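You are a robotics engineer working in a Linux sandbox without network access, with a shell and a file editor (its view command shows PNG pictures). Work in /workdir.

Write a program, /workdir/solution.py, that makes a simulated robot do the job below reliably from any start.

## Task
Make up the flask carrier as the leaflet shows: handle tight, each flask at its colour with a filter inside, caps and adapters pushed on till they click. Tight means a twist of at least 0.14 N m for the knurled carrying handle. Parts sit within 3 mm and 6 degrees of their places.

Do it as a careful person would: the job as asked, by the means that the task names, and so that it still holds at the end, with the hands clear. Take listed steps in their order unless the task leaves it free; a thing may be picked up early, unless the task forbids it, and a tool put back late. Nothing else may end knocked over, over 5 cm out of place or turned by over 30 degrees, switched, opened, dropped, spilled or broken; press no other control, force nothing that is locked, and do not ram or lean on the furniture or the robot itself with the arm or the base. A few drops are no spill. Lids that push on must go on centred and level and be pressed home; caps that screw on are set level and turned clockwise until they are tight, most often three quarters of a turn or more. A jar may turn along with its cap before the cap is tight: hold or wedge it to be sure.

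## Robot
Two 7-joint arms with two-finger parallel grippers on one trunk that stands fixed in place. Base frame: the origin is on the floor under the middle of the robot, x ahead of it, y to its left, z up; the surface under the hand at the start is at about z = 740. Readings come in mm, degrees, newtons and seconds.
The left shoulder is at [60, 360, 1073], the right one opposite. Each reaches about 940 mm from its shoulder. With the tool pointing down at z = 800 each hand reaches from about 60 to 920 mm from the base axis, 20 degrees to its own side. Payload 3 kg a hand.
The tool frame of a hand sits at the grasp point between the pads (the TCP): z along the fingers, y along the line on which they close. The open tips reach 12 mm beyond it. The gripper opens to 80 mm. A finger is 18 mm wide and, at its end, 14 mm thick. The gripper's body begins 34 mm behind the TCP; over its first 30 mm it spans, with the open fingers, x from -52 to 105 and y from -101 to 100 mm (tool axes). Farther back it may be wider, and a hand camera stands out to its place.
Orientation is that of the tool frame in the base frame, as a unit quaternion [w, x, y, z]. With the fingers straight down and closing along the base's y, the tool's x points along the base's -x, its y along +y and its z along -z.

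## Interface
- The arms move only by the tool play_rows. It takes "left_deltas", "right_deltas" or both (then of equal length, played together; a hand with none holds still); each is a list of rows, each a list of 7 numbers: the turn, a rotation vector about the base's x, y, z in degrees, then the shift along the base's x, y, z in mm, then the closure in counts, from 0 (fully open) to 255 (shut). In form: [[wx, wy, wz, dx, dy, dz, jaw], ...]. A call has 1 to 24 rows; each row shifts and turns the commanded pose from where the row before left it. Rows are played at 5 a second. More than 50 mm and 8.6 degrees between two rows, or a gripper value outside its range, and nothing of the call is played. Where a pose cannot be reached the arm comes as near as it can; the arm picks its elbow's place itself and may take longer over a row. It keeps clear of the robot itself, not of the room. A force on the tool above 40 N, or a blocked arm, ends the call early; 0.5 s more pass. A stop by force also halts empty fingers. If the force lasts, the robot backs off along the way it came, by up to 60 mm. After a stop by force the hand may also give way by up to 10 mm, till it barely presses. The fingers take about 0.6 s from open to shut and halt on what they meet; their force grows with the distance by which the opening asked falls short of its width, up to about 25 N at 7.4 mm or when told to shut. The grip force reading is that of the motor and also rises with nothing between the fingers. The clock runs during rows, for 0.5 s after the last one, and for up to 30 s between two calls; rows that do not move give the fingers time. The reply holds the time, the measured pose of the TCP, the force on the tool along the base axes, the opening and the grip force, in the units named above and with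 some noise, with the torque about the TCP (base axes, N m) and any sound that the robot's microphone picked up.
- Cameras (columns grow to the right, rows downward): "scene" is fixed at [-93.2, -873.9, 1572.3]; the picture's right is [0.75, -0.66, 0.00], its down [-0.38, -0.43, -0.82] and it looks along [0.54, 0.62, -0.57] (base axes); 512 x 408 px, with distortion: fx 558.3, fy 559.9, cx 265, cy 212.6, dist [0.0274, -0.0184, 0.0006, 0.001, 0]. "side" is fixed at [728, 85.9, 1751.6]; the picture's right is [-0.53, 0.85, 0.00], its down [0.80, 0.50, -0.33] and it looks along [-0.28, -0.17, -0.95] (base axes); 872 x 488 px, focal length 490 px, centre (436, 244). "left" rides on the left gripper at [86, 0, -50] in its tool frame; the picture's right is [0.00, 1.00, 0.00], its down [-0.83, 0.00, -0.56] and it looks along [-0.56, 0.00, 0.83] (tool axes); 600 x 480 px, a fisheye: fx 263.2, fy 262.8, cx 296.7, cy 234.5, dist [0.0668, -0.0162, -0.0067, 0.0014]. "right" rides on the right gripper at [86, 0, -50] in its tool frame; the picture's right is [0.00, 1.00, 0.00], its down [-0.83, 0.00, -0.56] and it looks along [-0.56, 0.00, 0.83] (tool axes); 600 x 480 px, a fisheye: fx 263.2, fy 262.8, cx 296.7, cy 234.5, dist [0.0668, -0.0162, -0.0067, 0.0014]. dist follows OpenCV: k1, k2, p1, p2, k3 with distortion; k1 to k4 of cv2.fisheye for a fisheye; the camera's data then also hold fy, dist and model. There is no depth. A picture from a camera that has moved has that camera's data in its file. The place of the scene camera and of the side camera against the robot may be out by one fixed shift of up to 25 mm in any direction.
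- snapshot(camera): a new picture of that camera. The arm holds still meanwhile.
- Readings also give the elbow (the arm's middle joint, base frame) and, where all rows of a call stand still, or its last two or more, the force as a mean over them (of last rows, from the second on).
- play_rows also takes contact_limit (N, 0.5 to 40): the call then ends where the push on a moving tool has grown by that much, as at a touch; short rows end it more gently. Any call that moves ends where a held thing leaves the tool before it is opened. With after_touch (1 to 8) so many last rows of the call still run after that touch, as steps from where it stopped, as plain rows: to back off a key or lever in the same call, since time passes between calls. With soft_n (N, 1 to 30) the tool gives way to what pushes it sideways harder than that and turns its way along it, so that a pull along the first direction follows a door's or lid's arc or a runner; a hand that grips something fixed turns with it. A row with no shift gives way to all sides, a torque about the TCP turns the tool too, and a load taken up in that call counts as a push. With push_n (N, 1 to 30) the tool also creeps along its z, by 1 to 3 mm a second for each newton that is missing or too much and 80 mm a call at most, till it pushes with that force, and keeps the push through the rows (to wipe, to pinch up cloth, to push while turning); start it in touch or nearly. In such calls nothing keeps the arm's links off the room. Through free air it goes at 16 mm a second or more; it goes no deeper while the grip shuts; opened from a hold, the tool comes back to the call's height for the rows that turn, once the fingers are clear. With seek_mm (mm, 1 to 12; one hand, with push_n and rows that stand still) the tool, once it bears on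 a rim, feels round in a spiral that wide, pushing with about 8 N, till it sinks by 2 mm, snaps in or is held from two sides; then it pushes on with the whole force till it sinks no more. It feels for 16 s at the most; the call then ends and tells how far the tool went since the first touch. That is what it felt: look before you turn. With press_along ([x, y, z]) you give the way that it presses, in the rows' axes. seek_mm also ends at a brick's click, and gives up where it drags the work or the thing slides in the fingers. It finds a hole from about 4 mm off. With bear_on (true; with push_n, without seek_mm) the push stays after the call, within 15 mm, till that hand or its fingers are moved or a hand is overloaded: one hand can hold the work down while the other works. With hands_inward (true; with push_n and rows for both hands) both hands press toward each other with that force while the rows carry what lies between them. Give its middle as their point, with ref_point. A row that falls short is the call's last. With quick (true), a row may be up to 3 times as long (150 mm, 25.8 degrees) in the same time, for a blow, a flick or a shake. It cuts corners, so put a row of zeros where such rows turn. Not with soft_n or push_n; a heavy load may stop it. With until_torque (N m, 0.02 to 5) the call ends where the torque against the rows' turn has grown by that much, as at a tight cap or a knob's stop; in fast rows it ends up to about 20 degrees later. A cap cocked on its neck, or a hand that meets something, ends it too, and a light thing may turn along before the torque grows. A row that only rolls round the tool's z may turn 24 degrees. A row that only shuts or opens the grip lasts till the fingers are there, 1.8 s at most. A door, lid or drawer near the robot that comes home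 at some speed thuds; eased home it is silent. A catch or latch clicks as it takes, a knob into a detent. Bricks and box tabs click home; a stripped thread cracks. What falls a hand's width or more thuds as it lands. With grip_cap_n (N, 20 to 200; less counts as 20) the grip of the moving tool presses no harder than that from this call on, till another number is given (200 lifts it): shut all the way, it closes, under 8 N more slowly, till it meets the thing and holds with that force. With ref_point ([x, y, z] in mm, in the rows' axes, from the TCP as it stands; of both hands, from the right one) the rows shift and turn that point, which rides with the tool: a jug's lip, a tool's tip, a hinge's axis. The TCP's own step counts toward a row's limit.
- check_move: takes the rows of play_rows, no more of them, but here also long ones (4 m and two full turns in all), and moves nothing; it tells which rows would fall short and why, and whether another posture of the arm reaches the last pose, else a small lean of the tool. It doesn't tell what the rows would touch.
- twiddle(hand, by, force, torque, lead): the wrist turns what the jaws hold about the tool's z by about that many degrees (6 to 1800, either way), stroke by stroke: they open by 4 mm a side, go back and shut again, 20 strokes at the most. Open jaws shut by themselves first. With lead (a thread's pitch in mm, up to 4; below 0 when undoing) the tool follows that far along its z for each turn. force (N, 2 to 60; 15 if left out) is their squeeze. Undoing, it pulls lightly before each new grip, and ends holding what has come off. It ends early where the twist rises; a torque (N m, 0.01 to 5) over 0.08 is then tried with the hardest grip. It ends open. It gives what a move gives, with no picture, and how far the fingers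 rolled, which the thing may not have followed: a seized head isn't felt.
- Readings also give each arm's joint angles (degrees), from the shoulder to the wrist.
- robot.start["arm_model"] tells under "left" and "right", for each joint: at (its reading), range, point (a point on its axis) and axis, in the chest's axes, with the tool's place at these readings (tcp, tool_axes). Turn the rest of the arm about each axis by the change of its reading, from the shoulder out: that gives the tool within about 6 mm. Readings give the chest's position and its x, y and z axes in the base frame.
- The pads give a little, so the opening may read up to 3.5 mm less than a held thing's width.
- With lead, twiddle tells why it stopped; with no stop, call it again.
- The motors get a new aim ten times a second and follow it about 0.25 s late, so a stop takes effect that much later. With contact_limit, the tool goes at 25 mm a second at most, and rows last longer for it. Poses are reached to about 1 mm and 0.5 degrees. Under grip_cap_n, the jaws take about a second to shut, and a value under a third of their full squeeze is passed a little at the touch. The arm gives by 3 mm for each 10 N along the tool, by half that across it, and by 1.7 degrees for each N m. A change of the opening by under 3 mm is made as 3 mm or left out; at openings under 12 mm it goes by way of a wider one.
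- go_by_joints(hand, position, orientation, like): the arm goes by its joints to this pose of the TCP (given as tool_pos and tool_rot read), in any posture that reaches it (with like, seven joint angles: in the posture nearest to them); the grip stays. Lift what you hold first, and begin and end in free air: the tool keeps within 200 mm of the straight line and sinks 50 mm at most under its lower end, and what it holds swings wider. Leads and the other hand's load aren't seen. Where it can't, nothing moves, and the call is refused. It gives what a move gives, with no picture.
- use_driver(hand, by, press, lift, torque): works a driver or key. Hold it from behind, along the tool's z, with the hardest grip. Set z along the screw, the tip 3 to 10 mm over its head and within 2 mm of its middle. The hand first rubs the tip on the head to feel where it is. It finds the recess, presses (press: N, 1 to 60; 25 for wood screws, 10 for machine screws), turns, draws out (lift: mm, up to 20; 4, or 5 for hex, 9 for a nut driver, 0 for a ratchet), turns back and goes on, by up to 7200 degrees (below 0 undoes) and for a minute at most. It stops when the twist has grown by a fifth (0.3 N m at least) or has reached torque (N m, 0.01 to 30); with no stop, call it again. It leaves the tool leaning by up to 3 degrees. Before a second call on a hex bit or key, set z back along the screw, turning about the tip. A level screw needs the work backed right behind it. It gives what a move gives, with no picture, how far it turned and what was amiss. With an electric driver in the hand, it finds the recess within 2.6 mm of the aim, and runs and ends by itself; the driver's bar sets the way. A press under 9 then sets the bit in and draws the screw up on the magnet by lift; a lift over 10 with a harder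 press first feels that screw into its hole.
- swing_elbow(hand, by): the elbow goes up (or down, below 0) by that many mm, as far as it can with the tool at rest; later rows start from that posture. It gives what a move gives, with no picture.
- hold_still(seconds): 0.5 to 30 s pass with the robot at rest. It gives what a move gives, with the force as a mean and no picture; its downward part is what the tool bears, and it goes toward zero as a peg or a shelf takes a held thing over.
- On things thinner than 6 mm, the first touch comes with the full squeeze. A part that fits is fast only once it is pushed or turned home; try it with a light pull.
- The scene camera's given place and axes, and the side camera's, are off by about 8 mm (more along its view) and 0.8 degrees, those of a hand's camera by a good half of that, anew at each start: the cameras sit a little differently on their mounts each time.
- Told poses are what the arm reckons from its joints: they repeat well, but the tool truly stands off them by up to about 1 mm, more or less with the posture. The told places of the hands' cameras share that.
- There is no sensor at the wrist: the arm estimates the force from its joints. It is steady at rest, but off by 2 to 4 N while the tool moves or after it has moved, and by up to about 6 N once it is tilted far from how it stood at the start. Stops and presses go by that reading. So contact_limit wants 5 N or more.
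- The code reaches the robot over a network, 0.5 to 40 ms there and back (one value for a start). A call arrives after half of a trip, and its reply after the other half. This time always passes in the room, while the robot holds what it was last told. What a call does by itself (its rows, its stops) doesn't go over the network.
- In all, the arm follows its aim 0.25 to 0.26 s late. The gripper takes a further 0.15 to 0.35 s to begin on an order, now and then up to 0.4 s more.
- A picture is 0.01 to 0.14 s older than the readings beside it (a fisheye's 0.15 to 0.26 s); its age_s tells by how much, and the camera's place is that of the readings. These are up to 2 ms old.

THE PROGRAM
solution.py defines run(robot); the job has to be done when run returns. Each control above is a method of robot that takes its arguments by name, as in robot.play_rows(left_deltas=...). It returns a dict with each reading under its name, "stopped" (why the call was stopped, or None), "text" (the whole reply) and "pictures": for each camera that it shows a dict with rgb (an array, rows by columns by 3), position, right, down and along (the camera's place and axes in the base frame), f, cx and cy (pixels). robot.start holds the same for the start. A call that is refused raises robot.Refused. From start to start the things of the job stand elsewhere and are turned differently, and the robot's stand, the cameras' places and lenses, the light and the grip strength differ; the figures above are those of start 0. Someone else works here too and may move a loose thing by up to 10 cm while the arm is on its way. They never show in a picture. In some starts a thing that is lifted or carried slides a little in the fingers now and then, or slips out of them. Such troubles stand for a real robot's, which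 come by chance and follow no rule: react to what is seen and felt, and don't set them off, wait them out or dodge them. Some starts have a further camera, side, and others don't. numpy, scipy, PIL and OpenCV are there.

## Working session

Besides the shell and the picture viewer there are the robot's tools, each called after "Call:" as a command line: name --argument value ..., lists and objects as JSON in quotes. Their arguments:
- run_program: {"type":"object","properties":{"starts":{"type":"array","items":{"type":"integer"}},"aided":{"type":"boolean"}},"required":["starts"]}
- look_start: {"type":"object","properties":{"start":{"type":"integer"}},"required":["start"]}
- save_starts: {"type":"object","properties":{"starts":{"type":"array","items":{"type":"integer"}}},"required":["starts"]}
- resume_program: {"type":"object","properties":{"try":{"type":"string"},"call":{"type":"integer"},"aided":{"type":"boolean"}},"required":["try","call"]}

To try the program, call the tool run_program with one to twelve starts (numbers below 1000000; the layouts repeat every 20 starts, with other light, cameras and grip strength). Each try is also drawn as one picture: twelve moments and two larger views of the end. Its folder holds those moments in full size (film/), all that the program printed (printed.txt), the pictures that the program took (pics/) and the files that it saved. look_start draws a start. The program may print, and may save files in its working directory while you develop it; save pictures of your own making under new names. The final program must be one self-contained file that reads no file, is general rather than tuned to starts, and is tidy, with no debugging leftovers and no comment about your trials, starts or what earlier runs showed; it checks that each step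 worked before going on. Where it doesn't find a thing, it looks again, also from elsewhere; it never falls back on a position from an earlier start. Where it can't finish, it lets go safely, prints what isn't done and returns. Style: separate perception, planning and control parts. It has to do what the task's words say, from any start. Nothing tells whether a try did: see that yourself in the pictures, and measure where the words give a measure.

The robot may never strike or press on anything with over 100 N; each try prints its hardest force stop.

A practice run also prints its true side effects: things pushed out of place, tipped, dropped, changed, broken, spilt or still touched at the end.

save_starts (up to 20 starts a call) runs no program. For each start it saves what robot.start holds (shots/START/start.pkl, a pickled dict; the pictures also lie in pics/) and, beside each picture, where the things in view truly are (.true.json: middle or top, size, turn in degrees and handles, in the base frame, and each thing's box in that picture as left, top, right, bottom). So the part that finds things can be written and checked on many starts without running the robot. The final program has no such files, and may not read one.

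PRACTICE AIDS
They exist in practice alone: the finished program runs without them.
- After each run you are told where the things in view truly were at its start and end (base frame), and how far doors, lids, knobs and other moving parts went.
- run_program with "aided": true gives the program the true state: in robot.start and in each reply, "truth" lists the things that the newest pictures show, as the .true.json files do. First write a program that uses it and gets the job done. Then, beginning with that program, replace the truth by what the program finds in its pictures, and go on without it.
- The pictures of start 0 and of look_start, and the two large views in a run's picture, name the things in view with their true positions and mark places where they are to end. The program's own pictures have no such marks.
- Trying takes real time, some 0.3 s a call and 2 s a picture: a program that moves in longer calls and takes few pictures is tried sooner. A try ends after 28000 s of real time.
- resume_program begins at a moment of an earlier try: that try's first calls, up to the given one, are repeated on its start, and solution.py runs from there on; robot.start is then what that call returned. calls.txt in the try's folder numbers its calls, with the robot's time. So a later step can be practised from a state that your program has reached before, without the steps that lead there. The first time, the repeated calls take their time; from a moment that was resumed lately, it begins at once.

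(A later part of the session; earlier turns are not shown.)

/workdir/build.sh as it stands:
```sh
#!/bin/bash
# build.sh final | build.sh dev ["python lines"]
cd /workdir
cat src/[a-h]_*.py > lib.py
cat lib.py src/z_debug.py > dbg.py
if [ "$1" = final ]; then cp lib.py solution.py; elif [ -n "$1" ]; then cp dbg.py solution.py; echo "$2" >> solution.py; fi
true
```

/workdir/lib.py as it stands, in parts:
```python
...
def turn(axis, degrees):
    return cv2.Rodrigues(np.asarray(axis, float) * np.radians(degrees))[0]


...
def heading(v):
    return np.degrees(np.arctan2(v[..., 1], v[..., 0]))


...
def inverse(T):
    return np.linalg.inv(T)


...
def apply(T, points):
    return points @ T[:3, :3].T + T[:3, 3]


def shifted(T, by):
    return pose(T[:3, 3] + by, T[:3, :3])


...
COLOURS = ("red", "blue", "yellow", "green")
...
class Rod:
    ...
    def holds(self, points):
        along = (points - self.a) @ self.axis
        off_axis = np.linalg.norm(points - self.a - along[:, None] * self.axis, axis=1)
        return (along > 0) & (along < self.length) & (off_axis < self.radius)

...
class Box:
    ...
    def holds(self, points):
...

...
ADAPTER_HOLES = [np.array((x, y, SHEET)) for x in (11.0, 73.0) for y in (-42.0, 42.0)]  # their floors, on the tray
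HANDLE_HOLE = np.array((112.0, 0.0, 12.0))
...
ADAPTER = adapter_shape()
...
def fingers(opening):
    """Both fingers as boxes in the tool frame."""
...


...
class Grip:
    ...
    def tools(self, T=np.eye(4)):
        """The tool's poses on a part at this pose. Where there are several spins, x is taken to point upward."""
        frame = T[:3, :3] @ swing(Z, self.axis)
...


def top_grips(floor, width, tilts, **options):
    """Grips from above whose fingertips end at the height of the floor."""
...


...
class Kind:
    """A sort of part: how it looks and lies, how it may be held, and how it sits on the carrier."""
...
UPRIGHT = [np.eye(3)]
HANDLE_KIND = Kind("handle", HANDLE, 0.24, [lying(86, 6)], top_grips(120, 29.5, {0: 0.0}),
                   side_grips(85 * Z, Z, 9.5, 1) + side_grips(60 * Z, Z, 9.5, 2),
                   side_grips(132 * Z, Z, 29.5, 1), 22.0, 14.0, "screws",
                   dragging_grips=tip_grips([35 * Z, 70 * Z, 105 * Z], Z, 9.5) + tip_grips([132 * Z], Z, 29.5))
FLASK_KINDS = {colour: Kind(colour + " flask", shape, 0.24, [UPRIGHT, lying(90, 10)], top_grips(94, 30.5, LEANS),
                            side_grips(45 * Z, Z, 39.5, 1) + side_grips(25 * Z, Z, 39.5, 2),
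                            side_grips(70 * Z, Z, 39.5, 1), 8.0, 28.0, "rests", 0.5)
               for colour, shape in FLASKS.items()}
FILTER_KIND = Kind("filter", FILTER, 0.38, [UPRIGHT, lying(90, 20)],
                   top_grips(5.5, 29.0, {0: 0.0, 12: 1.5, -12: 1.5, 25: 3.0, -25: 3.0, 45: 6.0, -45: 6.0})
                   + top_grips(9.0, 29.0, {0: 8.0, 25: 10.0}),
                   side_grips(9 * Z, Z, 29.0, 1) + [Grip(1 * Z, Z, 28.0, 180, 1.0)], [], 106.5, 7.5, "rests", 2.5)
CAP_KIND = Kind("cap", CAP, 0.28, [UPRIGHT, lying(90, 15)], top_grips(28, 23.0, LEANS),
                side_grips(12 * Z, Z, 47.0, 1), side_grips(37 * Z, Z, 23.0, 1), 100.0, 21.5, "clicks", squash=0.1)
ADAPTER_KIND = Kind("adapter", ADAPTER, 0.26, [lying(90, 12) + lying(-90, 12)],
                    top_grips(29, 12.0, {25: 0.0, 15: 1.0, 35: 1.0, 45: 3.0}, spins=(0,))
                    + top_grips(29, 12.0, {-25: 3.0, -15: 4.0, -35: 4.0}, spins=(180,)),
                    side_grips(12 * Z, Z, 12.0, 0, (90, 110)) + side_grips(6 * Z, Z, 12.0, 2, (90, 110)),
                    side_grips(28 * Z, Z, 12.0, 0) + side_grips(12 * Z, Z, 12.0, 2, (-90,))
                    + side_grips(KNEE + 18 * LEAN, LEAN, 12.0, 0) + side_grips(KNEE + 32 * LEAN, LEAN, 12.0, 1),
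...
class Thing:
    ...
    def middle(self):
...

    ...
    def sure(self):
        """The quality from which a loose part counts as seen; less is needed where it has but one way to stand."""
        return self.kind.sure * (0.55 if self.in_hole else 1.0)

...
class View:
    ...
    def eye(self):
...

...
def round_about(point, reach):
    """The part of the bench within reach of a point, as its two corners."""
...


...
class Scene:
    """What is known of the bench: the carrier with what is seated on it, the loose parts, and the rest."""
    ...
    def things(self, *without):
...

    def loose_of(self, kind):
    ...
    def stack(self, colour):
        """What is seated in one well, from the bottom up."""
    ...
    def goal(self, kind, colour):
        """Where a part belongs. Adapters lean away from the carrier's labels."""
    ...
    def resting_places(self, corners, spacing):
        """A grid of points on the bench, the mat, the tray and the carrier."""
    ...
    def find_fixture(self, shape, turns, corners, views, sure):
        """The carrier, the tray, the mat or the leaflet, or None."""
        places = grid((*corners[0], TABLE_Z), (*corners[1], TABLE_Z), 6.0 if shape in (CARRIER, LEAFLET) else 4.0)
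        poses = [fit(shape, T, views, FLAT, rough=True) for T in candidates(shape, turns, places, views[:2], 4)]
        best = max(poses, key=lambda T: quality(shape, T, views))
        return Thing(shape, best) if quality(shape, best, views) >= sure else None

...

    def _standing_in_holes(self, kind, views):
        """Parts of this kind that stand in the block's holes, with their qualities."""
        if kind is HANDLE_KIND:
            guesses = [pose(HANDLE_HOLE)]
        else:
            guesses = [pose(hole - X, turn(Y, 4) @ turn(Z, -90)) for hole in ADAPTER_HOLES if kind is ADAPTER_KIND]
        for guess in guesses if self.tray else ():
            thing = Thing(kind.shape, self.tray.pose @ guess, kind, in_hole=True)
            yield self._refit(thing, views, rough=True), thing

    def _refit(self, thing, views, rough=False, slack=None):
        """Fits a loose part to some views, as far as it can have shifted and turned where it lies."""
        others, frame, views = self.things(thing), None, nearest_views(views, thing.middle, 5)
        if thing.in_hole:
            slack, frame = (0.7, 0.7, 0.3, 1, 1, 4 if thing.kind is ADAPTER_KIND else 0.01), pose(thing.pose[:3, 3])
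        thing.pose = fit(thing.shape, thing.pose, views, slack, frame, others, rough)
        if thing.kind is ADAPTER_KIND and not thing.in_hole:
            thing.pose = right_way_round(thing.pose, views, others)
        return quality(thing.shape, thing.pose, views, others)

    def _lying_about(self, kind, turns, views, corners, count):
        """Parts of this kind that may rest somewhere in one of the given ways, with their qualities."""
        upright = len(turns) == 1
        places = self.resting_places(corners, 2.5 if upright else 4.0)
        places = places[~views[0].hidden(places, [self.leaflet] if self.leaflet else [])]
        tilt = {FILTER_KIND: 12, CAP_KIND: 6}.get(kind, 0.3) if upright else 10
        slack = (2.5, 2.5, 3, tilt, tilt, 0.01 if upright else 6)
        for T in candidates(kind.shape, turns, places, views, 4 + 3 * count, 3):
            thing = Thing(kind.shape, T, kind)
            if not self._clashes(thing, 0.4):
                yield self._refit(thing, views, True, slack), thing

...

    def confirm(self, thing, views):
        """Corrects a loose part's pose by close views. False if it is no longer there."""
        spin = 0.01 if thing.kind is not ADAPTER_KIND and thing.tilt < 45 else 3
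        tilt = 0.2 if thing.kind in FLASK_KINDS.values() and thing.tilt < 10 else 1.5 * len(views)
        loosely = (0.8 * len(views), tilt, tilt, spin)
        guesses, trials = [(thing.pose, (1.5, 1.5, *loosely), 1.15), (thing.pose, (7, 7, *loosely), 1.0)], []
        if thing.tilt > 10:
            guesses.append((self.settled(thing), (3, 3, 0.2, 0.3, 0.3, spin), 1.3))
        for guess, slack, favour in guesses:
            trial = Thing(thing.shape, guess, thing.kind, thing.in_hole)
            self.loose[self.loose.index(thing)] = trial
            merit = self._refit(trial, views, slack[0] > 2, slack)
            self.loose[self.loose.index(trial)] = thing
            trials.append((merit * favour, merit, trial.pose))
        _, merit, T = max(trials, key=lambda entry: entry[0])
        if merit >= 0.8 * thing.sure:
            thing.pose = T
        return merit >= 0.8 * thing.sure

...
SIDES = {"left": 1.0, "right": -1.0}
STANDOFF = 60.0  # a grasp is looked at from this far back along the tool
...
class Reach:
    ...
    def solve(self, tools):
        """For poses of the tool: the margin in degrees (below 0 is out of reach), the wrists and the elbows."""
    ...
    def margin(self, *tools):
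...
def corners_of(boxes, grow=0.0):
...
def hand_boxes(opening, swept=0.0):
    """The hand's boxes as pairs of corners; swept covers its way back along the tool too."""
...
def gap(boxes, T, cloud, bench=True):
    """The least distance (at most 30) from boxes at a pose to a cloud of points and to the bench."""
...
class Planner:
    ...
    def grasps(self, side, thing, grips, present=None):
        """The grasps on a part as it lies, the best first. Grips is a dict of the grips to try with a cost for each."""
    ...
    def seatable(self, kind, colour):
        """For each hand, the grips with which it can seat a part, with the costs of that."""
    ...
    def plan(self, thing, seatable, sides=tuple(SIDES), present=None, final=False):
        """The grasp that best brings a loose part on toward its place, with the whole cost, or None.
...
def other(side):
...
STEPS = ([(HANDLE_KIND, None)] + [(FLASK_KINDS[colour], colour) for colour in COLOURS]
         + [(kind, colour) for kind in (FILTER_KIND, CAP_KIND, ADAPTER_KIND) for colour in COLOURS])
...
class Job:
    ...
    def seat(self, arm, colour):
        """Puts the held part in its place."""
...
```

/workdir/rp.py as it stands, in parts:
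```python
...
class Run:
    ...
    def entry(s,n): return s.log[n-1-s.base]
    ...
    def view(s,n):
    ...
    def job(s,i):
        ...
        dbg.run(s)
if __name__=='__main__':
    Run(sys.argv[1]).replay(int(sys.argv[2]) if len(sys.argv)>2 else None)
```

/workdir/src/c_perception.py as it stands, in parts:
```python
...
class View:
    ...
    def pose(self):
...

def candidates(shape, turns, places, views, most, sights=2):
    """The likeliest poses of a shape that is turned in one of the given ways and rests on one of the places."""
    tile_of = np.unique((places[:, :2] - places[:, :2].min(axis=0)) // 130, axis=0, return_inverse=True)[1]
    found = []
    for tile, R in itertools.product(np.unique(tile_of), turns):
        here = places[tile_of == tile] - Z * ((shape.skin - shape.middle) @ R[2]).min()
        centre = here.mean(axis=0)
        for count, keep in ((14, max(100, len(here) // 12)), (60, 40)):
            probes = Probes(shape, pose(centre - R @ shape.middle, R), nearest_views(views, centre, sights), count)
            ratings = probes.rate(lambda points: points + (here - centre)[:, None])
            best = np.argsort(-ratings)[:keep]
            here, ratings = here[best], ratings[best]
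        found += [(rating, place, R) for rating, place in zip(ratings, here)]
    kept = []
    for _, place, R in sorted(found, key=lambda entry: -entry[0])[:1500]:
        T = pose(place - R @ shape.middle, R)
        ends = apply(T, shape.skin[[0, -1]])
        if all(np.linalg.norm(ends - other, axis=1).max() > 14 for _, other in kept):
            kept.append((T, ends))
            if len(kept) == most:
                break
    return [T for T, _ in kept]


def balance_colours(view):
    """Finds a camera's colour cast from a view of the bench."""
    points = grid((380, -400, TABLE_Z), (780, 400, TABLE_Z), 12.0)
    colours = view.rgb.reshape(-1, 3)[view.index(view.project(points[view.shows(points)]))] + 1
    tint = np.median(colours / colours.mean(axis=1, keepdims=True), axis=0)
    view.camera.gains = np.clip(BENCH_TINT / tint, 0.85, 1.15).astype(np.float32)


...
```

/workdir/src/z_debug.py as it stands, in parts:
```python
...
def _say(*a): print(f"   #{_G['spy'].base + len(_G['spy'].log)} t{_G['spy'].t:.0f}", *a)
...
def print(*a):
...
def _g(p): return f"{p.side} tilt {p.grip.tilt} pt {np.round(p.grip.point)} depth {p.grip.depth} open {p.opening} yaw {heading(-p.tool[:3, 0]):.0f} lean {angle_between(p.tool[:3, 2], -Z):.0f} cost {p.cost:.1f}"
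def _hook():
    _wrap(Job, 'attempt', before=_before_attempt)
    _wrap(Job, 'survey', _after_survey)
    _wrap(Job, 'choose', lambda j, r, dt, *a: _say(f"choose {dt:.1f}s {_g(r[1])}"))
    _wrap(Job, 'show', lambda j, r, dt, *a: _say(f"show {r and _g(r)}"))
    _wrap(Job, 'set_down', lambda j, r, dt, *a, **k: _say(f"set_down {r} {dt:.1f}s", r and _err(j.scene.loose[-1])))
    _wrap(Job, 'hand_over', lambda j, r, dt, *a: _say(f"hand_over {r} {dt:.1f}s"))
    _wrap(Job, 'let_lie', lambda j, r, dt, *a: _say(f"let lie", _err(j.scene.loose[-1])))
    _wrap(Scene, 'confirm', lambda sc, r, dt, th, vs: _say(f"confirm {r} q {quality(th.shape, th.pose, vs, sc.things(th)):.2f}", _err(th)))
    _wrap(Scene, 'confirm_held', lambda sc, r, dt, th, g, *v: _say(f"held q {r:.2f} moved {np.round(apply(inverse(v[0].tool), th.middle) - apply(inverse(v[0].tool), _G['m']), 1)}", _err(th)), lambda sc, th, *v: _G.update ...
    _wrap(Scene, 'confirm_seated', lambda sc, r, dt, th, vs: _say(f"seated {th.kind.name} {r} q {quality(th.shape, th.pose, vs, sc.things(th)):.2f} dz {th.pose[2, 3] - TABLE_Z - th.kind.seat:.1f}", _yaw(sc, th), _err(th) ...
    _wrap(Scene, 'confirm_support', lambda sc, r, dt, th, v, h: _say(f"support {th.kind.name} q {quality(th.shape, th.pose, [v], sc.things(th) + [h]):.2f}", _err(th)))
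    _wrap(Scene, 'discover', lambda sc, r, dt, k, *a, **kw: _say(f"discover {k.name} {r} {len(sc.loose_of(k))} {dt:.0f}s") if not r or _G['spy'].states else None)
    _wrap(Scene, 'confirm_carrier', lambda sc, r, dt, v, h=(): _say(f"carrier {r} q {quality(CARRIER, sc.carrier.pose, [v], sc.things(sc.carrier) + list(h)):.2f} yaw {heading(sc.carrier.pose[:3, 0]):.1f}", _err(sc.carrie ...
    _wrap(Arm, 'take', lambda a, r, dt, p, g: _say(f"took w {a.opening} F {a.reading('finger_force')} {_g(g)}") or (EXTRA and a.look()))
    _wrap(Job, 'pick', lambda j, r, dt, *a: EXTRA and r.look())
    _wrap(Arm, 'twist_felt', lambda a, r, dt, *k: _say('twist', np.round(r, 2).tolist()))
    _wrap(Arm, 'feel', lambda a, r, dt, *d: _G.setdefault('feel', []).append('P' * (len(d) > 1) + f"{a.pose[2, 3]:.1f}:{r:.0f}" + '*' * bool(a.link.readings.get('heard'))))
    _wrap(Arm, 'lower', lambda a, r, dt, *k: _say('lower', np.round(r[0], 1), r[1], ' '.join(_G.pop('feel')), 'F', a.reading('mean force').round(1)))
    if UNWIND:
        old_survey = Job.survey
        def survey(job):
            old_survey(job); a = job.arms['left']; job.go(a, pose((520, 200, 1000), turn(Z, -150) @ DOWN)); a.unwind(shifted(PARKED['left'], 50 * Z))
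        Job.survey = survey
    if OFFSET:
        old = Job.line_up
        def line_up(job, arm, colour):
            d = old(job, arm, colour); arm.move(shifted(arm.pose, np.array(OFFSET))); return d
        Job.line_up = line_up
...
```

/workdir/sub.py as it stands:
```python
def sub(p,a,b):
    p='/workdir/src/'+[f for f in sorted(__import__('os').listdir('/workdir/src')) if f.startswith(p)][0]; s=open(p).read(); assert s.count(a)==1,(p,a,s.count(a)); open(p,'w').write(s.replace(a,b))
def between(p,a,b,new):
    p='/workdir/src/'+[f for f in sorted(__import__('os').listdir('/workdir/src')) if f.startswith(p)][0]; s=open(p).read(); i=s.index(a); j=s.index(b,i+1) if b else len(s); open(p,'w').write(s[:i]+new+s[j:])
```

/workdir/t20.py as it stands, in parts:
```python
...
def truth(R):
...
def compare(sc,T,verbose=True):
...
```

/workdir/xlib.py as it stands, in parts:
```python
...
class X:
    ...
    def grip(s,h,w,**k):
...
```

```bash
cd /workdir && cat > e2.py <<'EOF'
from sub import *
sub('c_', '''def candidates(shape, turns, places, views, most, sights=2):
    """The likeliest poses of a shape that is turned in one of the given ways and rests on one of the places."""''',
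'''def candidates(shape, turns, places, views, sights):
    """Yields poses of a shape that is turned in one of the given ways and rests on one of the places, the likeliest first.

    Each stretch of the places is rated in so many sights, the nearest of the views.
    """''')
sub('c_', '''    kept = []
    for _, place, R in sorted''', '''    kept = np.empty((0, 2, 3))
    for _, place, R in sorted''')
between('c_', '        if all(np.linalg.norm(ends - other', 'def balance_colours', '''        if (np.linalg.norm(kept - ends, axis=2).max(axis=1) > 14).all():
            kept = np.vstack([kept, [ends]])
            yield T


''')
sub('d_', "for T in candidates(shape, turns, places, views[:2], 4)]", "for T in itertools.islice(candidates(shape, turns, places, views[:2], 2), 4)]")
between('d_', '    def _standing_in_holes', '    def _refit', '''    def _standing_in_holes(self, kind):
        """Yields guesses at parts of this kind that stand in the block's holes."""
        if kind is HANDLE_KIND:
            guesses = [pose(HANDLE_HOLE)]
        else:
            guesses = [pose(hole - X, turn(Y, 4) @ turn(Z, -90)) for hole in ADAPTER_HOLES if kind is ADAPTER_KIND]
        for guess in guesses if self.tray else ():
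            yield Thing(kind.shape, self.tray.pose @ guess, kind, in_hole=True)

''')
between('d_', '    def _lying_about', '    def confirm(self', '''    def _lying_about(self, kind, turns, views, corners):
        """Yields guesses at parts of this kind that rest somewhere in one of the given ways, the likeliest first."""
        places = self.resting_places(corners, 2.5 if turns is UPRIGHT else 4.0)
        if self.leaflet:
            local = apply(inverse(self.leaflet.pose), places)
            places = places[(np.abs(local[:, 1]) > 230) | (local[:, 2] > 22)]
        for T in candidates(kind.shape, turns, places, views, 3) if len(places) else ():
            yield Thing(kind.shape, T, kind)

    def _clashes(self, thing, share):
        """Whether a part would be the twin of one that is known, or have more than a share of it inside another thing."""
        twins = [other for other in self.loose_of(thing.kind) if np.linalg.norm(other.middle - thing.middle) < 16]
        solid = [other for other in self.things(thing, self.mat) if not (thing.in_hole and other is self.tray)]
        return bool(twins) or any(other.holds(thing.skin + 3 * Z * (other.kind is None)).mean() > share for other in solid)

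    def discover(self, kind, views, corners, total):
        """Adds loose parts of a kind, as some views show them, till there are so many."""
        for turns in [None] + kind.rests:
            tilt = {FILTER_KIND: 12, CAP_KIND: 6}.get(kind, 0.3) if turns is UPRIGHT else 10
            slack = (2.5, 2.5, 3, tilt, tilt, 0.01 if turns is UPRIGHT else 6)
            guesses = self._lying_about(kind, turns, views, corners) if turns else self._standing_in_holes(kind)
            guesses = (guess for guess in guesses if not self._clashes(guess, 0.3))
            for _ in range(3):
                batch = itertools.islice(guesses, 7 if len(self.loose_of(kind)) < total else 0)
                found = [(self._refit(thing, views, True, slack), thing) for thing in batch]
                for merit, thing in sorted(found, key=lambda entry: -entry[0]):
                    if len(self.loose_of(kind)) < total and merit >= thing.sure and not self._clashes(thing, 0.15):
                        self.loose.append(thing)

''')
sub('b_', 'Kind("adapter", ADAPTER, 0.26,', 'Kind("adapter", ADAPTER, 0.23,')
sub('b_', '(0.55 if self.in_hole else 1.0)', '(0.6 if self.in_hole else 1.0)')
sub('z_', """lambda sc, r, dt, k, *a, **kw: _say(f"discover {k.name} {r} {len(sc.loose_of(k))} {dt:.0f}s") if not r or""", """lambda sc, r, dt, k, v, c, n: _say(f"discover {k.name} {len(sc.loose_of(k))}/{n} {dt:.0f}s") if len(sc.loose_of(k)) < n or""")
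EOF
python3 e2.py && ./build.sh && cat > t24.py <<'EOF'
from rp import *
from t20 import truth, compare
import time
from multiprocessing import Pool
def one(d):
    R=Run(os.path.basename(d)); sc=R.job(0).scene; T=truth(R); old=sc.loose; sc.loose=[]; s=d[5:]
    log=[]; refit=Scene._refit
    def spy(self,th,*a):
        m=refit(self,th,*a); log.append((m,th)); return m
    Scene._refit=spy; t0=time.process_time()
    for h,home,kinds in (('right',sc.tray,(HANDLE_KIND,ADAPTER_KIND,FILTER_KIND)),('left',sc.mat,(*FLASK_KINDS.values(),CAP_KIND))):
        first=next(n for n in R.snaps if R.entry(n)[1]['camera']=='left')
        ns=[n for n in R.snaps if n<first] if h=='right' else [n for n in R.snaps if n>=first and R.entry(n)[1]['camera']=='left'][:9]
        vs=[R.view(n) for n in ns]; vs=vs[2:5]+vs[:1]+vs[5:]
        for k in kinds:
            log.clear(); sc.discover(k,vs,round_about(home.middle,210),1 if k is HANDLE_KIND or 'flask' in k.name else 4)
            got=sc.loose_of(k); far=[m for m,t in log if all(np.linalg.norm(t.middle-g.middle)>35 for g in got)]
            s+=f" {k.name[:3]} {min([m for m,t in log if t in got and not (t.in_hole and k is ADAPTER_KIND)],default=1):.2f}/{max(far,default=0):.2f}"
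    Scene._refit=refit
    return s+f' n={len(sc.loose)} {time.process_time()-t0:.0f}s'+compare(sc,T).replace('FALSE','')
if __name__=='__main__':
    cv2.setNumThreads(1)
    with Pool(2) as p:
        for s in p.imap(one,sorted(glob.glob('runs/'+(sys.argv[1] if len(sys.argv)>1 else '01[89]_*')))): print(s)
EOF
OMP_NUM_THREADS=1 python3 t24.py
```

```text
018_start40 han 0.59/0.00 ada 0.37/0.06 fil 0.65/0.27 red 0.39/0.16 blu 0.46/0.16 yel 0.43/0.16 gre 0.47/0.05 cap 0.47/0.06 n=17 26s  adapter[ 676.1 -325.6  748.3]  cap[516.1 213.6 766.7]
018_start45 han 0.33/0.05 ada 1.00/0.00 fil 0.57/0.15 red 0.27/0.14 blu 0.40/0.14 yel 0.34/0.14 gre 0.42/0.06 cap 0.43/0.05 n=17 24s  adapter[ 742.5 -246.6  788.8]  cap[621.7 249.3 768.1]
019_start42 han 0.57/0.00 ada 0.27/0.04 fil 0.54/0.24 red 0.29/0.14 blu 0.44/0.13 yel 0.33/0.13 gre 0.43/0.05 cap 0.35/0.00 n=17 23s  adapter[ 779.2 -373.5  749.7]  cap[606.1 148.7 767.8]
019_start43 han 0.63/0.00 ada 0.39/0.06 fil 0.67/0.24 red 0.52/0.15 blu 0.46/0.15 yel 0.47/0.15 gre 0.45/0.06 cap 0.47/0.08 n=17 26s  adapter[ 655.8 -291.9  788.6]  cap[520.5 220.6 767.5]
019_start44 han 0.63/0.00 ada 0.42/0.06 fil 0.61/0.29 red 0.38/0.15 blu 0.47/0.15 yel 0.42/0.15 gre 0.42/0.06 cap 0.43/0.05 n=17 24s  adapter[ 665.9 -305.3  748.5] off filter[ 0.7  1.  -1.3] tilt 19/27  cap[526.  245.6 767.5]
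019_start48 han 0.60/0.00 ada 0.33/0.17 fil 0.67/0.26 red 0.37/0.15 blu 0.47/0.15 yel 0.38/0.15 gre 0.48/0.05 cap 0.44/0.00 n=17 22s  adapter[ 742.7 -246.5  788.6]  cap[616.5 257.6 767.3]
019_start49 han 0.62/0.00 ada 0.38/0.05 fil 0.57/0.26 red 0.38/0.16 blu 0.48/0.16 yel 0.43/0.16 gre 0.46/0.06 cap 0.44/0.00 n=17 24s  adapter[ 643.  -281.8  788.4] off adapter[ 0.9  2.1 -2.5] tilt 101/104  cap[509.5 173.6 766. ]
019_start50 han 0.61/0.00 ada 0.31/0.18 fil 0.62/0.27 red 0.53/0.16 blu 0.49/0.16 yel 0.46/0.16 gre 0.46/0.05 cap 0.46/0.08 n=17 23s  adapter[ 607.7 -266.1  747.1]  cap[416.5 258.1 767. ]
019_start51 han 0.64/0.00 ada 0.37/0.06 fil 0.65/0.26 red 0.43/0.15 blu 0.45/0.15 yel 0.35/0.15 gre 0.45/0.05 cap 0.47/0.00 n=17 27s  adapter[ 639.8 -448.3  750.8] off cap[-0.4 -0.2 -3.1] tilt 1/0  cap[515.3 107.6 766.4]
019_start52 han 0.58/0.00 ada 1.00/0.00 fil 0.64/0.25 red 0.35/0.15 blu 0.43/0.14 yel 0.41/0.15 gre 0.48/0.05 cap 0.44/0.00 n=17 10s  adapter[ 742.7 -246.3  788.8]  cap[612.6 242.5 767.9]
019_start53 han 0.56/0.00 ada 0.28/0.05 fil 0.64/0.26 red 0.48/0.15 blu 0.49/0.15 yel 0.45/0.15 gre 0.52/0.06 cap 0.48/0.00 n=17 24s  adapter[ 693.8 -346.5  788.4] off adapter[ 2.2 -0.  -2.3] tilt 93/92  cap[582.1 148.2 767.4]
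019_start54 han 0.61/0.00 ada 0.30/0.04 fil 0.59/0.20 red 0.50/0.15 blu 0.49/0.14 yel 0.39/0.14 gre 0.48/0.08 cap 0.43/0.07 n=17 23s  adapter[ 691.9 -346.5  788.3]  cap[567.  157.5 767.4]
019_start55 han 0.63/0.00 ada 0.26/0.05 fil 0.54/0.16 red 0.32/0.14 blu 0.44/0.12 yel 0.32/0.13 gre 0.43/0.06 cap 0.36/0.00 n=17 23s  adapter[ 743.7 -447.5  746.8]  cap[632.  113.9 767.4]
019_start56 han 0.64/0.00 ada 0.36/0.06 fil 0.65/0.24 red 0.41/0.15 blu 0.45/0.15 yel 0.39/0.15 gre 0.46/0.05 cap 0.48/0.00 n=17 23s  adapter[ 693.6 -347.8  788.8]  cap[565.8 157.2 767.1]
```

```bash
cd /workdir && cat > e2.py <<'EOF'
from sub import *
sub('b_', 'Kind("adapter", ADAPTER, 0.23,', 'Kind("adapter", ADAPTER, 0.22,')
sub('b_', 'shape, 0.24, [UPRIGHT', 'shape, 0.22, [UPRIGHT')
sub('b_', 'CAP, 0.28,', 'CAP, 0.25,')
EOF
python3 e2.py && ./build.sh && cat > t25.py <<'EOF'
from rp import *
import time
from multiprocessing import Pool
def one(d):
    R=Run(os.path.basename(d)); j=R.job(0); sc=j.scene; s=d[5:]; t0=time.process_time()
    if d.endswith(('48','50')):
        vs=[R.view(n) for n in R.snaps[:9]]; vs=[v for v in vs if v.hand=='right']
        sc.loose=[t for t in sc.loose if t.kind is not ADAPTER_KIND]; sc.discover(ADAPTER_KIND,vs,round_about(sc.tray.middle,210),4)
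    for kind,col in STEPS:
        t=time.process_time(); seat=j.planner.seatable(kind,col)
        opts=[(th,g) for th in sc.loose_of(kind) if (g:=j.planner.plan(th,seat))]
        if not opts: s+=f'\n   NONE {kind.name} {col}'; th=sc.loose_of(kind)[0]
        else:
            th,g=min(opts,key=lambda o:o[1].cost)
            way='seat' if g.grip in seat[g.side] else 'pass' if g.grip in kind.passing_grips else 'drag' if g.grip in kind.dragging_grips else 'move'
            if g.cost>9.5: s+=f'\n   {kind.name} {col} {way} {th.middle.round()} {dbg._g(g)} {time.process_time()-t:.0f}s'
        sc.loose.remove(th); th.in_hole=False; th.pose=sc.goal(kind,col); sc.seated[kind,col]=th
    return s
if __name__=='__main__':
    cv2.setNumThreads(1)
    with Pool(2) as p:
        for s in p.imap(one,sorted(glob.glob('runs/'+(sys.argv[1] if len(sys.argv)>1 else '01[89]_*')))): print(s)
EOF
OMP_NUM_THREADS=1 python3 t25.py
```

```text
018_start40
   adapter yellow move [ 582. -341.  753.] right tilt 90 pt [ 0. 23. 70.] depth 6 open 30.0 yaw -47 lean 12 cost 33.1 3s
   adapter green move [ 676. -326.  748.] right tilt -90 pt [ 0.  0. 12.] depth 6 open 30.0 yaw 47 lean 0 cost 34.6 1s
018_start45
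   handle None move [ 797. -188.  751.] right tilt 70 pt [  0.   0. 132.] depth 7.5 open 47.5 yaw 85 lean 19 cost 74.2 3s
   filter green move [ 678. -290.  750.] right tilt 0 pt [ 0.  0. 18.] depth 0.0 open 47.0 yaw -82 lean 14 cost 29.1 2s
   adapter yellow move [ 743. -247.  789.] right tilt 25 pt [ 0.  0. 44.] depth 0.0 open 30.0 yaw -0 lean 21 cost 27.0 1s
   adapter green drag [ 743. -162.  789.] right tilt 90 pt [ 0. 16. 63.] depth 10 open 30.0 yaw -1 lean 40 cost 41.8 7s
019_start42
   adapter blue pass [ 808. -238.  748.] right tilt 90 pt [ 0.  0. 12.] depth 7.5 open 19.0 yaw 120 lean 2 cost 27.0 4s
   adapter yellow drag [ 721. -224.  750.] right tilt 90 pt [ 0.  8. 55.] depth 14.5 open 30.0 yaw -14 lean 11 cost 43.1 4s
   adapter green drag [ 779. -374.  749.] right tilt -90 pt [ 0. 23. 70.] depth 10 open 24.0 yaw 15 lean 12 cost 44.2 2s
019_start43
   adapter red move [ 656. -292.  789.] right tilt 70 pt [ 0. 13. 60.] depth 0 open 30.0 yaw 10 lean 27 cost 29.7 5s
   adapter blue move [ 589. -211.  789.] right tilt 70 pt [ 0. 13. 60.] depth 0 open 30.0 yaw -1 lean 23 cost 30.3 10s
   adapter green drag [ 598. -348.  748.] right tilt 90 pt [0. 0. 8.] depth 11.5 open 30.0 yaw 26 lean 10 cost 41.8 2s
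019_start44
   adapter green move [ 666. -305.  749.] right tilt 90 pt [ 0. 13. 60.] depth 4 open 30.0 yaw -25 lean 1 cost 29.5 1s
019_start48
   yellow flask yellow seat [753. 258. 799.] left tilt -12 pt [  0.   0. 108.] depth 0.0 open 48.5 yaw 60 lean 12 cost 14.9 2s
   NONE adapter green
019_start49
   adapter green drag [ 579. -323.  751.] right tilt -90 pt [ 0.  8. 55.] depth 11.5 open 24.0 yaw -6 lean 11 cost 43.9 2s
019_start50
   adapter green move [ 608. -266.  747.] right tilt -90 pt [ 0.  0. 28.] depth 7.5 open 30.0 yaw -53 lean 3 cost 31.8 1s
019_start51
   adapter blue move [ 683. -285.  748.] right tilt -90 pt [ 0.  0. 28.] depth 6 open 30.0 yaw 10 lean 7 cost 30.1 3s
   adapter yellow move [ 637. -242.  746.] right tilt 90 pt [ 0. 13. 60.] depth 7.5 open 30.0 yaw 81 lean 6 cost 32.0 2s
   adapter green drag [ 640. -448.  751.] right tilt -90 pt [ 0.  8. 55.] depth 11.5 open 30.0 yaw -15 lean 11 cost 42.5 2s
019_start52
   adapter blue move [ 743. -246.  789.] right tilt 70 pt [ 0. 13. 60.] depth 0 open 30.0 yaw 8 lean 27 cost 29.7 15s
   adapter yellow move [ 743. -162.  789.] right tilt 70 pt [ 0. 23. 70.] depth 0 open 30.0 yaw 1 lean 21 cost 30.6 15s
   adapter green move [ 681. -162.  789.] left tilt -110 pt [ 0. 13. 60.] depth 4 open 30.0 yaw 168 lean 63 cost 48.7 12s
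019_start53
   adapter green drag [ 734. -238.  747.] right tilt -90 pt [0. 0. 8.] depth 10 open 30.0 yaw 138 lean 3 cost 43.2 2s
019_start54
   adapter red seat [ 630. -263.  789.] right tilt -15 pt [ 0.  0. 43.] depth 0.0 open 30.0 yaw 180 lean 10 cost 10.3 3s
   adapter green drag [ 740. -260.  747.] right tilt 90 pt [0. 0. 8.] depth 13 open 24.0 yaw -60 lean 2 cost 45.9 2s
019_start55
   blue flask blue seat [700. 200. 799.] right tilt 35 pt [  0.   0. 109.] depth 0.0 open 48.5 yaw 45 lean 35 cost 12.9 1s
   adapter red drag [ 668. -393.  789.] right tilt 90 pt [ 0. 23. 70.] depth 10 open 30.0 yaw 3 lean 45 cost 42.1 13s
   adapter blue seat [ 663. -310.  789.] right tilt -15 pt [ 0.  0. 43.] depth 0.0 open 30.0 yaw -177 lean 11 cost 10.5 2s
   adapter yellow pass [ 739. -225.  748.] right tilt 90 pt [ 0.  0. 12.] depth 7.5 open 30.0 yaw -31 lean 1 cost 18.0 1s
   adapter green drag [ 744. -448.  747.] right tilt 90 pt [ 0. 23. 70.] depth 10 open 30.0 yaw -15 lean 10 cost 40.8 1s
019_start56
   adapter yellow pass [ 609. -224.  753.] right tilt 110 pt [0. 0. 6.] depth 4 open 19.0 yaw 42 lean 3 cost 27.8 5s
   NONE adapter green
```

```bash
cd /workdir && cat > t26.py <<'EOF'
from rp import *
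def advance(R,upto):
    j=R.job(0); sc=j.scene
    if R.dir.endswith(('48','50')):
        vs=[R.view(n) for n in R.snaps[:9]]; vs=[v for v in vs if v.hand=='right']
        sc.loose=[t for t in sc.loose if t.kind is not ADAPTER_KIND]; sc.discover(ADAPTER_KIND,vs,round_about(sc.tray.middle,210),4)
    for kind,col in STEPS[:upto]:
        th=sorted(sc.loose_of(kind),key=lambda t:(not t.in_hole,t.tilt))[0]
        sc.loose.remove(th); th.in_hole=False; th.pose=sc.goal(kind,col); sc.seated[kind,col]=th
    return j
if __name__=='__main__':
  for name in sys.argv[1:]:
    R=Run(name); j=advance(R,13); sc=j.scene; k=ADAPTER_KIND; print(name,sc.carrier.middle,heading(sc.carrier.pose[:3,0]),sc.leaflet.pose[:3,3],heading(sc.leaflet.pose[:3,0]))
    for col in COLOURS:
        seat=j.planner.seatable(k,col); print(' ',col,{s:{g.tilt:round(float(c),1) for g,c in d.items()} for s,d in seat.items()})
        sc.seated[k,col]=Thing(ADAPTER,sc.goal(k,col),k)
    for col in COLOURS: del sc.seated[k,col]
    for th in sc.loose_of(k):
        if th.in_hole: print(' ',th.middle.round(),{s:{g.grip.tilt:round(float(g.cost),1) for g in j.planner.grasps(s,th,dict.fromkeys(k.seating_grips,0))} for s in SIDES})
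EOF
python3 t26.py 018_start45 019_start43 019_start52 019_start55
```

```text
018_start45 [662.6 105.  758. ] 24.116363818653248 [855.7  18.1 741.5] -1.1689589603129462
  red {'left': {-25: 1.6, -15: 1.1, -35: 2.3}, 'right': {25: 1.9, 15: 1.5, 35: 2.6, 45: 3.6, -25: 2.3, -15: 2.6, -35: 3.0}}
  blue {'left': {-25: 2.3, -15: 2.1, -35: 4.1}, 'right': {25: 2.7, 15: 2.5, 35: 3.4, 45: 4.3, -25: 3.0, -15: 3.8, -35: 3.7}}
  yellow {'left': {-25: 6.8, -15: 3.1}, 'right': {}}
  green {'left': {}, 'right': {}}
  [ 743. -247.  789.] {'left': {}, 'right': {}}
  [ 680. -246.  789.] {'left': {}, 'right': {25: 1.0, 15: 1.6, 35: 3.4, -25: 5.6, -15: 6.4, -35: 8.0}}
  [ 681. -162.  789.] {'left': {25: 3.4, 35: 4.4, -25: 7.4, 45: 7.5, -35: 8.3, 15: 10.3, -15: 15.7}, 'right': {25: 1.1, 15: 1.8, 35: 2.8, -25: 5.6, -15: 6.3, -35: 7.2, 45: 14.0}}
  [ 743. -162.  789.] {'left': {}, 'right': {}}
019_start43 [555.1 -20.4 758. ] 57.296115832848045 [781.7  18.6 741.5] 4.801491012697018
  red {'left': {25: 4.4, 15: 2.5, -25: 3.0, -15: 0.9}, 'right': {25: 2.4, 15: 1.9, 35: 3.1, 45: 4.0, -25: 1.8, -15: 1.3, -35: 2.5}}
  blue {'left': {25: 4.7, 15: 3.5, 35: 13.5, -25: 2.9, -15: 1.8, -35: 10.2}, 'right': {25: 3.1, 15: 2.9, 35: 3.8, 45: 4.7, -25: 2.6, -15: 2.4, -35: 3.3}}
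  yellow {'left': {25: 4.5, 15: 4.3, 35: 9.5, -25: 2.5, -15: 1.8, -35: 7.1}, 'right': {25: 3.0, 15: 2.9, 35: 3.7, 45: 5.0, -25: 2.6, -15: 2.4, -35: 3.3}}
  green {'left': {25: 4.6, 15: 4.7, 35: 8.8, -25: 2.4, -15: 1.8, -35: 8.9}, 'right': {25: 4.1, 15: 3.5, 35: 5.6, 45: 14.3, -25: 3.9, -15: 2.9, -35: 5.1}}
  [ 656. -292.  789.] {'left': {}, 'right': {}}
  [ 651. -208.  789.] {'left': {}, 'right': {}}
  [ 589. -211.  789.] {'left': {}, 'right': {}}
019_start52 [652.2  40.  758. ] -88.05639140046702 [873.1 -18.5 741.5] -13.613407840495713
  red {'left': {25: 1.4, 15: 0.9, 35: 2.2, 45: 5.0, -25: 2.8, -15: 2.4, -35: 3.5}, 'right': {25: 1.6, 15: 2.3, 35: 2.3, 45: 4.2, -25: 2.7, -15: 3.6, -35: 3.3}}
  blue {'left': {25: 2.2, 15: 2.0, 35: 2.9, 45: 5.0, -25: 3.5, -15: 3.3, -35: 4.2}, 'right': {25: 2.3, 15: 2.1, 35: 3.0, 45: 5.0, -25: 3.4, -15: 3.2, -35: 4.1}}
  yellow {'left': {25: 2.2, 15: 2.0, 35: 3.0, 45: 5.3, -25: 3.4, -15: 3.3, -35: 4.1}, 'right': {25: 2.2, 15: 2.0, 35: 3.0, 45: 5.2, -25: 3.5, -15: 3.3, -35: 4.1}}
  green {'left': {25: 1.9, 15: 2.1, 35: 2.4, 45: 4.5, -25: 3.0, -15: 3.2, -35: 3.5}, 'right': {25: 1.8, 15: 1.9, 35: 2.3, 45: 4.2, -25: 3.2, -15: 3.4, -35: 3.6}}
  [ 743. -246.  789.] {'left': {}, 'right': {}}
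  [ 743. -162.  789.] {'left': {}, 'right': {}}
  [ 681. -162.  789.] {'left': {}, 'right': {}}
  [ 681. -246.  789.] {'left': {}, 'right': {25: 1.0, 15: 1.6, 35: 3.4, -25: 5.6, -15: 6.4, -35: 8.0}}
019_start55 [660.9 -60.9 758. ] 171.36232110905223 [ 879.9 -112.   741.5] 1.3013787505334753
  red {'left': {}, 'right': {}}
  blue {'left': {25: 4.3, 15: 4.9, 35: 4.6, 45: 5.2, -25: 5.0, -15: 6.3, -35: 5.1}, 'right': {-25: 10.3, -15: 4.2}}
  yellow {'left': {25: 2.5, 15: 2.3, 35: 3.2, 45: 4.2, -25: 4.2, -15: 5.3, -35: 3.8}, 'right': {-25: 2.4, -15: 2.2, -35: 3.6}}
  green {'left': {25: 2.1, 15: 2.3, 35: 2.6, 45: 3.5, -25: 3.7, -15: 5.3, -35: 3.2}, 'right': {-25: 2.0, -15: 2.2, -35: 2.5}}
  [ 668. -393.  789.] {'left': {}, 'right': {25: 1.0, 15: 1.7, 35: 4.5, -25: 5.7, -15: 6.4, -35: 9.0}}
  [ 663. -310.  789.] {'left': {}, 'right': {25: 1.0, 15: 1.7, 35: 4.6, -25: 5.7, -15: 6.5, -35: 9.2}}
```

```bash
cd /workdir && cat > t27.py <<'EOF'
from t26 import *
k=ADAPTER_KIND
def nm(sc,t): return t.kind.name if t.kind else [n for n in ('carrier','tray','mat','leaflet') if getattr(sc,n) is t][0]
for name in ('019_start43','019_start52'):
    R=Run(name); j=advance(R,13); sc=j.scene
    for th in sc.loose_of(k):
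        if not th.in_hole: continue
        g=k.seating_grips[0]; tool=g.tools(th.pose)[0]; shut=corners_of(fingers(g.width+1))
        print(name,th.middle,'tilt',round(th.tilt,1),'own',round(gap(shut,tool,th.skin,False),2),round(gap(hand_boxes(30,STANDOFF),tool,th.skin,False),2),'reach',round(j.arms['right'].reach.margin(tool)),
          [(nm(sc,t),round(float(x),1)) for t in sc.things(th) if (x:=gap(hand_boxes(19,STANDOFF),tool,t.skin,False))<8], np.round(th.pose[:3,:3].T@th.pose[:3,:3]-np.eye(3),5).max())
for name,col in (('018_start45','green'),('018_start45','yellow'),('019_start55','red')):
    R=Run(name); j=advance(R,13); sc=j.scene; goal=sc.goal(k,col); print(name,col,goal[:3,3])
    for g in k.seating_grips:
        tool=g.tools(goal)[0]
        print('  ',g.tilt,'yaw',round(heading(-tool[:3,0])),[round(j.arms[s].reach.margin(tool,shifted(tool,70*Z))) for s in SIDES],[(nm(sc,t),round(float(x),1)) for t in sc.things(*sc.stack(col)) if (x:=gap(hand_boxes(21,STANDOFF),tool,t.skin,False))<8])
EOF
python3 t27.py
```

```text
019_start43 [ 655.8 -291.9  788.6] tilt 4.5 own 0.5 9.0 reach 42 [('adapter', -11.7)] -0.0
019_start43 [ 651.  -208.   788.8] tilt 4.3 own 0.5 9.0 reach 43 [('adapter', -12.1)] 0.0
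019_start43 [ 589.4 -211.4  788.9] tilt 4.1 own 0.5 9.0 reach 32 [('red flask', -3.7), ('filter', -4.9), ('cap', -12.7)] 0.0
019_start52 [ 742.7 -246.3  788.8] tilt 4.3 own 0.5 9.0 reach 41 [('adapter', -12.3), ('adapter', -12.2)] -0.0
019_start52 [ 742.6 -162.   788.8] tilt 4.1 own 0.5 9.0 reach 45 [('adapter', -12.0), ('adapter', -11.7), ('green flask', -6.5), ('filter', -8.8), ('cap', -16.5)] 0.0
019_start52 [ 680.6 -161.7  788.7] tilt 4.4 own 0.5 9.0 reach 41 [('green flask', -22.1), ('filter', -22.1), ('cap', -26.5)] 0.0
019_start52 [ 681.  -246.4  788.7] tilt 4.5 own 0.5 9.0 reach 40 [] -0.0
018_start45 green [761.2 149.1 866. ]
   25 yaw 114 [-78, -36] []
   15 yaw 114 [-22, -37] []
   35 yaw 114 [-96, -33] []
   45 yaw 114 [-68, -35] []
   -25 yaw -66 [-10, -34] []
   -15 yaw -66 [5, -37] []
   -35 yaw -66 [-22, -36] []
018_start45 yellow [706.4 124.6 866. ]
   25 yaw 114 [-13, -3] []
   15 yaw 114 [-12, -7] []
   35 yaw 114 [-22, -4] []
   45 yaw 114 [-83, -2] []
   -25 yaw -66 [12, -5] []
   -15 yaw -66 [27, -7] []
   -35 yaw -66 [-1, -2] []
019_start55 red [767.7 -77.1 866. ]
   25 yaw -99 [-10, -21] []
   15 yaw -99 [-14, -11] []
   35 yaw -99 [-5, -31] []
   45 yaw -99 [-1, -41] []
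   -25 yaw 81 [-8, -15] []
   -15 yaw 81 [-16, -5] []
   -35 yaw 81 [-3, -26] []
```

```bash
cd /workdir && cat > t28.py <<'EOF'
from t26 import *
k=ADAPTER_KIND
R=Run('018_start45'); j=R.job(0)
def own_ok(g):
    tool=g.tools()[0]; sk=ADAPTER.skin
    return round(float(gap(corners_of(fingers(13)),tool,sk,False)),1), round(float(gap(hand_boxes(21,STANDOFF),tool,sk,False)),1)
for floor,tilts in ((29,(15,25,35,45)),(36,(-8,0,8,15)),(40,(-20,-15,-8,0,8))):
    for t in tilts:
        print(floor,t,[(s,own_ok(top_grips(floor,12,{t:0},spins=(s,))[0])) for s in (0,20,30,45,60)],[(s,own_ok(top_grips(floor,12,{-t:0},spins=(s,))[0])) for s in (180,210)])
def mk(floor,tilts,spins): return [g for s in spins for g in top_grips(floor,12,{t:0 for t in tilts},spins=(s,))+top_grips(floor,12,{-t:0 for t in tilts},spins=(s+180,))]
sets={'old':k.seating_grips,'+0':k.seating_grips+mk(36,(0,),(0,)),'+30':mk(29,(15,25,35,45),(-30,0,30)),'+30+0':mk(29,(15,25,35,45),(-30,0,30))+mk(36,(0,),(0,)),'+45+0':mk(29,(15,25,35,45),(-45,-25,0,25,45))+mk(36,(0,),(0,)),'+45-15':mk(29,(15,25,35,45),(-45,-25,0,25,45))+mk(40,(0,-15),(0,))}
for c in ((673,105),(673,0),(673,-89),(620,0)):
  print(c)
  for name,grips in sets.items():
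    row=[]
    for yaw in range(0,360,15):
        worst=99
        for x in (-108,108):
            goal=pose((*c,740),turn(Z,yaw))@pose((x,0,126)); tools=np.array([g.tools(goal)[0] for g in grips])
            worst=min(worst,max(np.minimum(a.reach.solve(tools)[0],a.reach.solve(pose(70*Z)@tools)[0]).max() for a in j.arms.values()))
        row.append(round(worst))
    print('  %7s'%name,' '.join('%3d'%r for r in row))
EOF
python3 t28.py
```

```text
29 15 [(0, (0.5, 4.5)), (20, (-1.0, 2.2)), (30, (-2.1, 0.4)), (45, (-3.0, -1.0)), (60, (-4.0, -5.7))] [(180, (0.5, 4.5)), (210, (-2.1, 0.4))]
29 25 [(0, (0.5, 4.5)), (20, (-1.3, 2.3)), (30, (-1.6, 1.3)), (45, (-3.2, -0.6)), (60, (-3.4, -2.4))] [(180, (0.5, 4.5)), (210, (-1.6, 1.3))]
29 35 [(0, (0.5, 4.5)), (20, (-1.0, 2.6)), (30, (-1.6, 1.5)), (45, (-3.2, -0.1)), (60, (-3.6, -1.3))] [(180, (0.5, 4.5)), (210, (-1.6, 1.5))]
29 45 [(0, (0.5, 4.5)), (20, (-1.0, 2.7)), (30, (-1.5, 1.8)), (45, (-2.6, -0.1)), (60, (-3.6, -0.7))] [(180, (0.5, 4.5)), (210, (-1.5, 1.8))]
36 -8 [(0, (0.5, -4.0)), (20, (-1.8, -6.3)), (30, (-2.8, -7.5)), (45, (-5.0, -9.0)), (60, (-6.7, -8.7))] [(180, (0.5, -4.0)), (210, (-2.8, -7.5))]
36 0 [(0, (0.5, 0.8)), (20, (-1.8, -1.1)), (30, (-2.6, -3.9)), (45, (-4.1, -7.0)), (60, (-5.3, -8.0))] [(180, (0.5, 0.8)), (210, (-2.6, -3.9))]
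36 8 [(0, (0.5, 4.5)), (20, (-1.8, 1.4)), (30, (-2.5, 0.2)), (45, (-4.1, -2.8)), (60, (-4.8, -4.8))] [(180, (0.5, 4.5)), (210, (-2.5, 0.2))]
36 15 [(0, (0.5, 4.5)), (20, (-1.8, 1.4)), (30, (-2.5, 0.2)), (45, (-4.1, -1.9)), (60, (-4.9, -3.8))] [(180, (0.5, 4.5)), (210, (-2.5, 0.2))]
40 -20 [(0, (0.5, -9.1)), (20, (-2.6, -8.7)), (30, (-3.8, -8.1)), (45, (-5.2, -6.9)), (60, (-6.9, -9.1))] [(180, (0.5, -9.1)), (210, (-3.8, -8.1))]
40 -15 [(0, (0.5, -6.7)), (20, (-2.6, -7.5)), (30, (-3.8, -7.4)), (45, (-5.0, -6.3)), (60, (-6.9, -10.0))] [(180, (0.5, -6.7)), (210, (-3.8, -7.4))]
40 -8 [(0, (0.5, -3.5)), (20, (-2.1, -4.7)), (30, (-3.8, -5.7)), (45, (-4.6, -5.4)), (60, (-6.9, -7.6))] [(180, (0.5, -3.5)), (210, (-3.8, -5.7))]
40 0 [(0, (0.5, 1.3)), (20, (-1.8, -0.9)), (30, (-3.2, -2.1)), (45, (-4.1, -4.0)), (60, (-6.3, -5.8))] [(180, (0.5, 1.3)), (210, (-3.2, -2.1))]
40 8 [(0, (0.5, 4.5)), (20, (-1.8, 1.4)), (30, (-2.8, -0.1)), (45, (-5.0, -2.8)), (60, (-6.7, -5.3))] [(180, (0.5, 4.5)), (210, (-2.8, -0.1))]
(673, 105)
      old   0  -2   4  10  20  27  12   3  -1  -1   2  10  27  45  58  59  63  58  57  57  54  47  32  16
       +0   9  16  23  35  48  48  37  24  15  10   7  10  27  45  62  59  63  62  61  57  54  47  32  16
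      +30  16  13  16  20  28  37  22  16  14  17  28  39  50  55  62  64  65  64  64  59  54  50  39  31
    +30+0  16  16  23  35  48  48  37  24  15  17  28  39  50  55  62  64  65  64  64  59  54  50  39  31
    +45+0  33  24  23  35  48  48  37  24  25  33  41  49  52  55  62  63  67  65  64  60  56  53  48  41
   +45-15  33  29  42  58  64  62  60  50  38  33  41  49  52  55  62  63  67  65  64  60  56  53  48  41
(673, 0)
      old  15  -4 -17  -8   3  18  33  18   3  -8 -17  -4  15  34  50  57  60  62  61  62  60  57  50  34
       +0  15  -4   5  18  33  47  60  47  33  18   5  -3  15  34  50  57  60  62  61  62  60  57  50  34
      +30  36  25  13   1  10  23  41  23  10   1  13  25  36  46  50  57  62  65  66  65  62  57  50  46
    +30+0  36  25  13  18  33  47  60  47  33  18  13  25  36  46  50  57  62  65  66  65  62  57  50  46
    +45+0  40  33  25  18  33  47  60  47  33  18  25  33  40  44  50  58  64  69  67  69  63  58  50  45
   +45-15  40  33  28  43  59  63  62  63  59  43  28  33  40  44  50  58  64  69  67  69  63  58  50  45
(673, -89)
      old  25   8   0  -3  -3   0  15  31  17   8   0  -5  -1  20  35  48  53  55  57  59  63  59  60  44
       +0  25   8   3   6  14  28  40  52  46  32  22  13   7  20  35  48  53  55  65  60  63  59  60  44
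      +30  49  38  26  15  11  13  26  35  26  17  14  11  20  34  43  48  55  61  65  63  65  61  60  52
    +30+0  49  38  26  15  14  28  40  52  46  32  22  13  20  34  43  48  55  61  65  63  65  61  60  52
    +45+0  52  46  39  31  22  28  40  52  46  32  22  21  30  38  43  52  54  61  69  67  66  62  60  56
   +45-15  52  46  39  31  41  54  64  60  64  56  41  28  30  38  43  52  54  61  69  67  66  62  60  56
(620, 0)
      old  39  20   7  16  27  42  57  42  27  16   7  20  39  56  63  65  60  57  59  57  60  65  63  56
       +0  39  21  30  42  56  67  68  67  56  42  31  21  39  56  63  65  60  67  68  67  60  65  63  56
      +30  56  46  35  24  33  47  65  47  33  24  35  46  55  56  63  68  65  64  66  64  65  68  63  56
    +30+0  56  46  35  42  56  67  68  67  56  42  35  46  55  56  63  68  65  67  68  67  65  68  63  56
    +45+0  54  49  46  42  56  67  68  67  56  42  46  49  54  57  63  65  66  67  68  67  66  65  63  57
   +45-15  54  49  52  65  61  67  68  67  61  65  52  49  54  57  63  65  66  67  68  67  66  65  63  57
```

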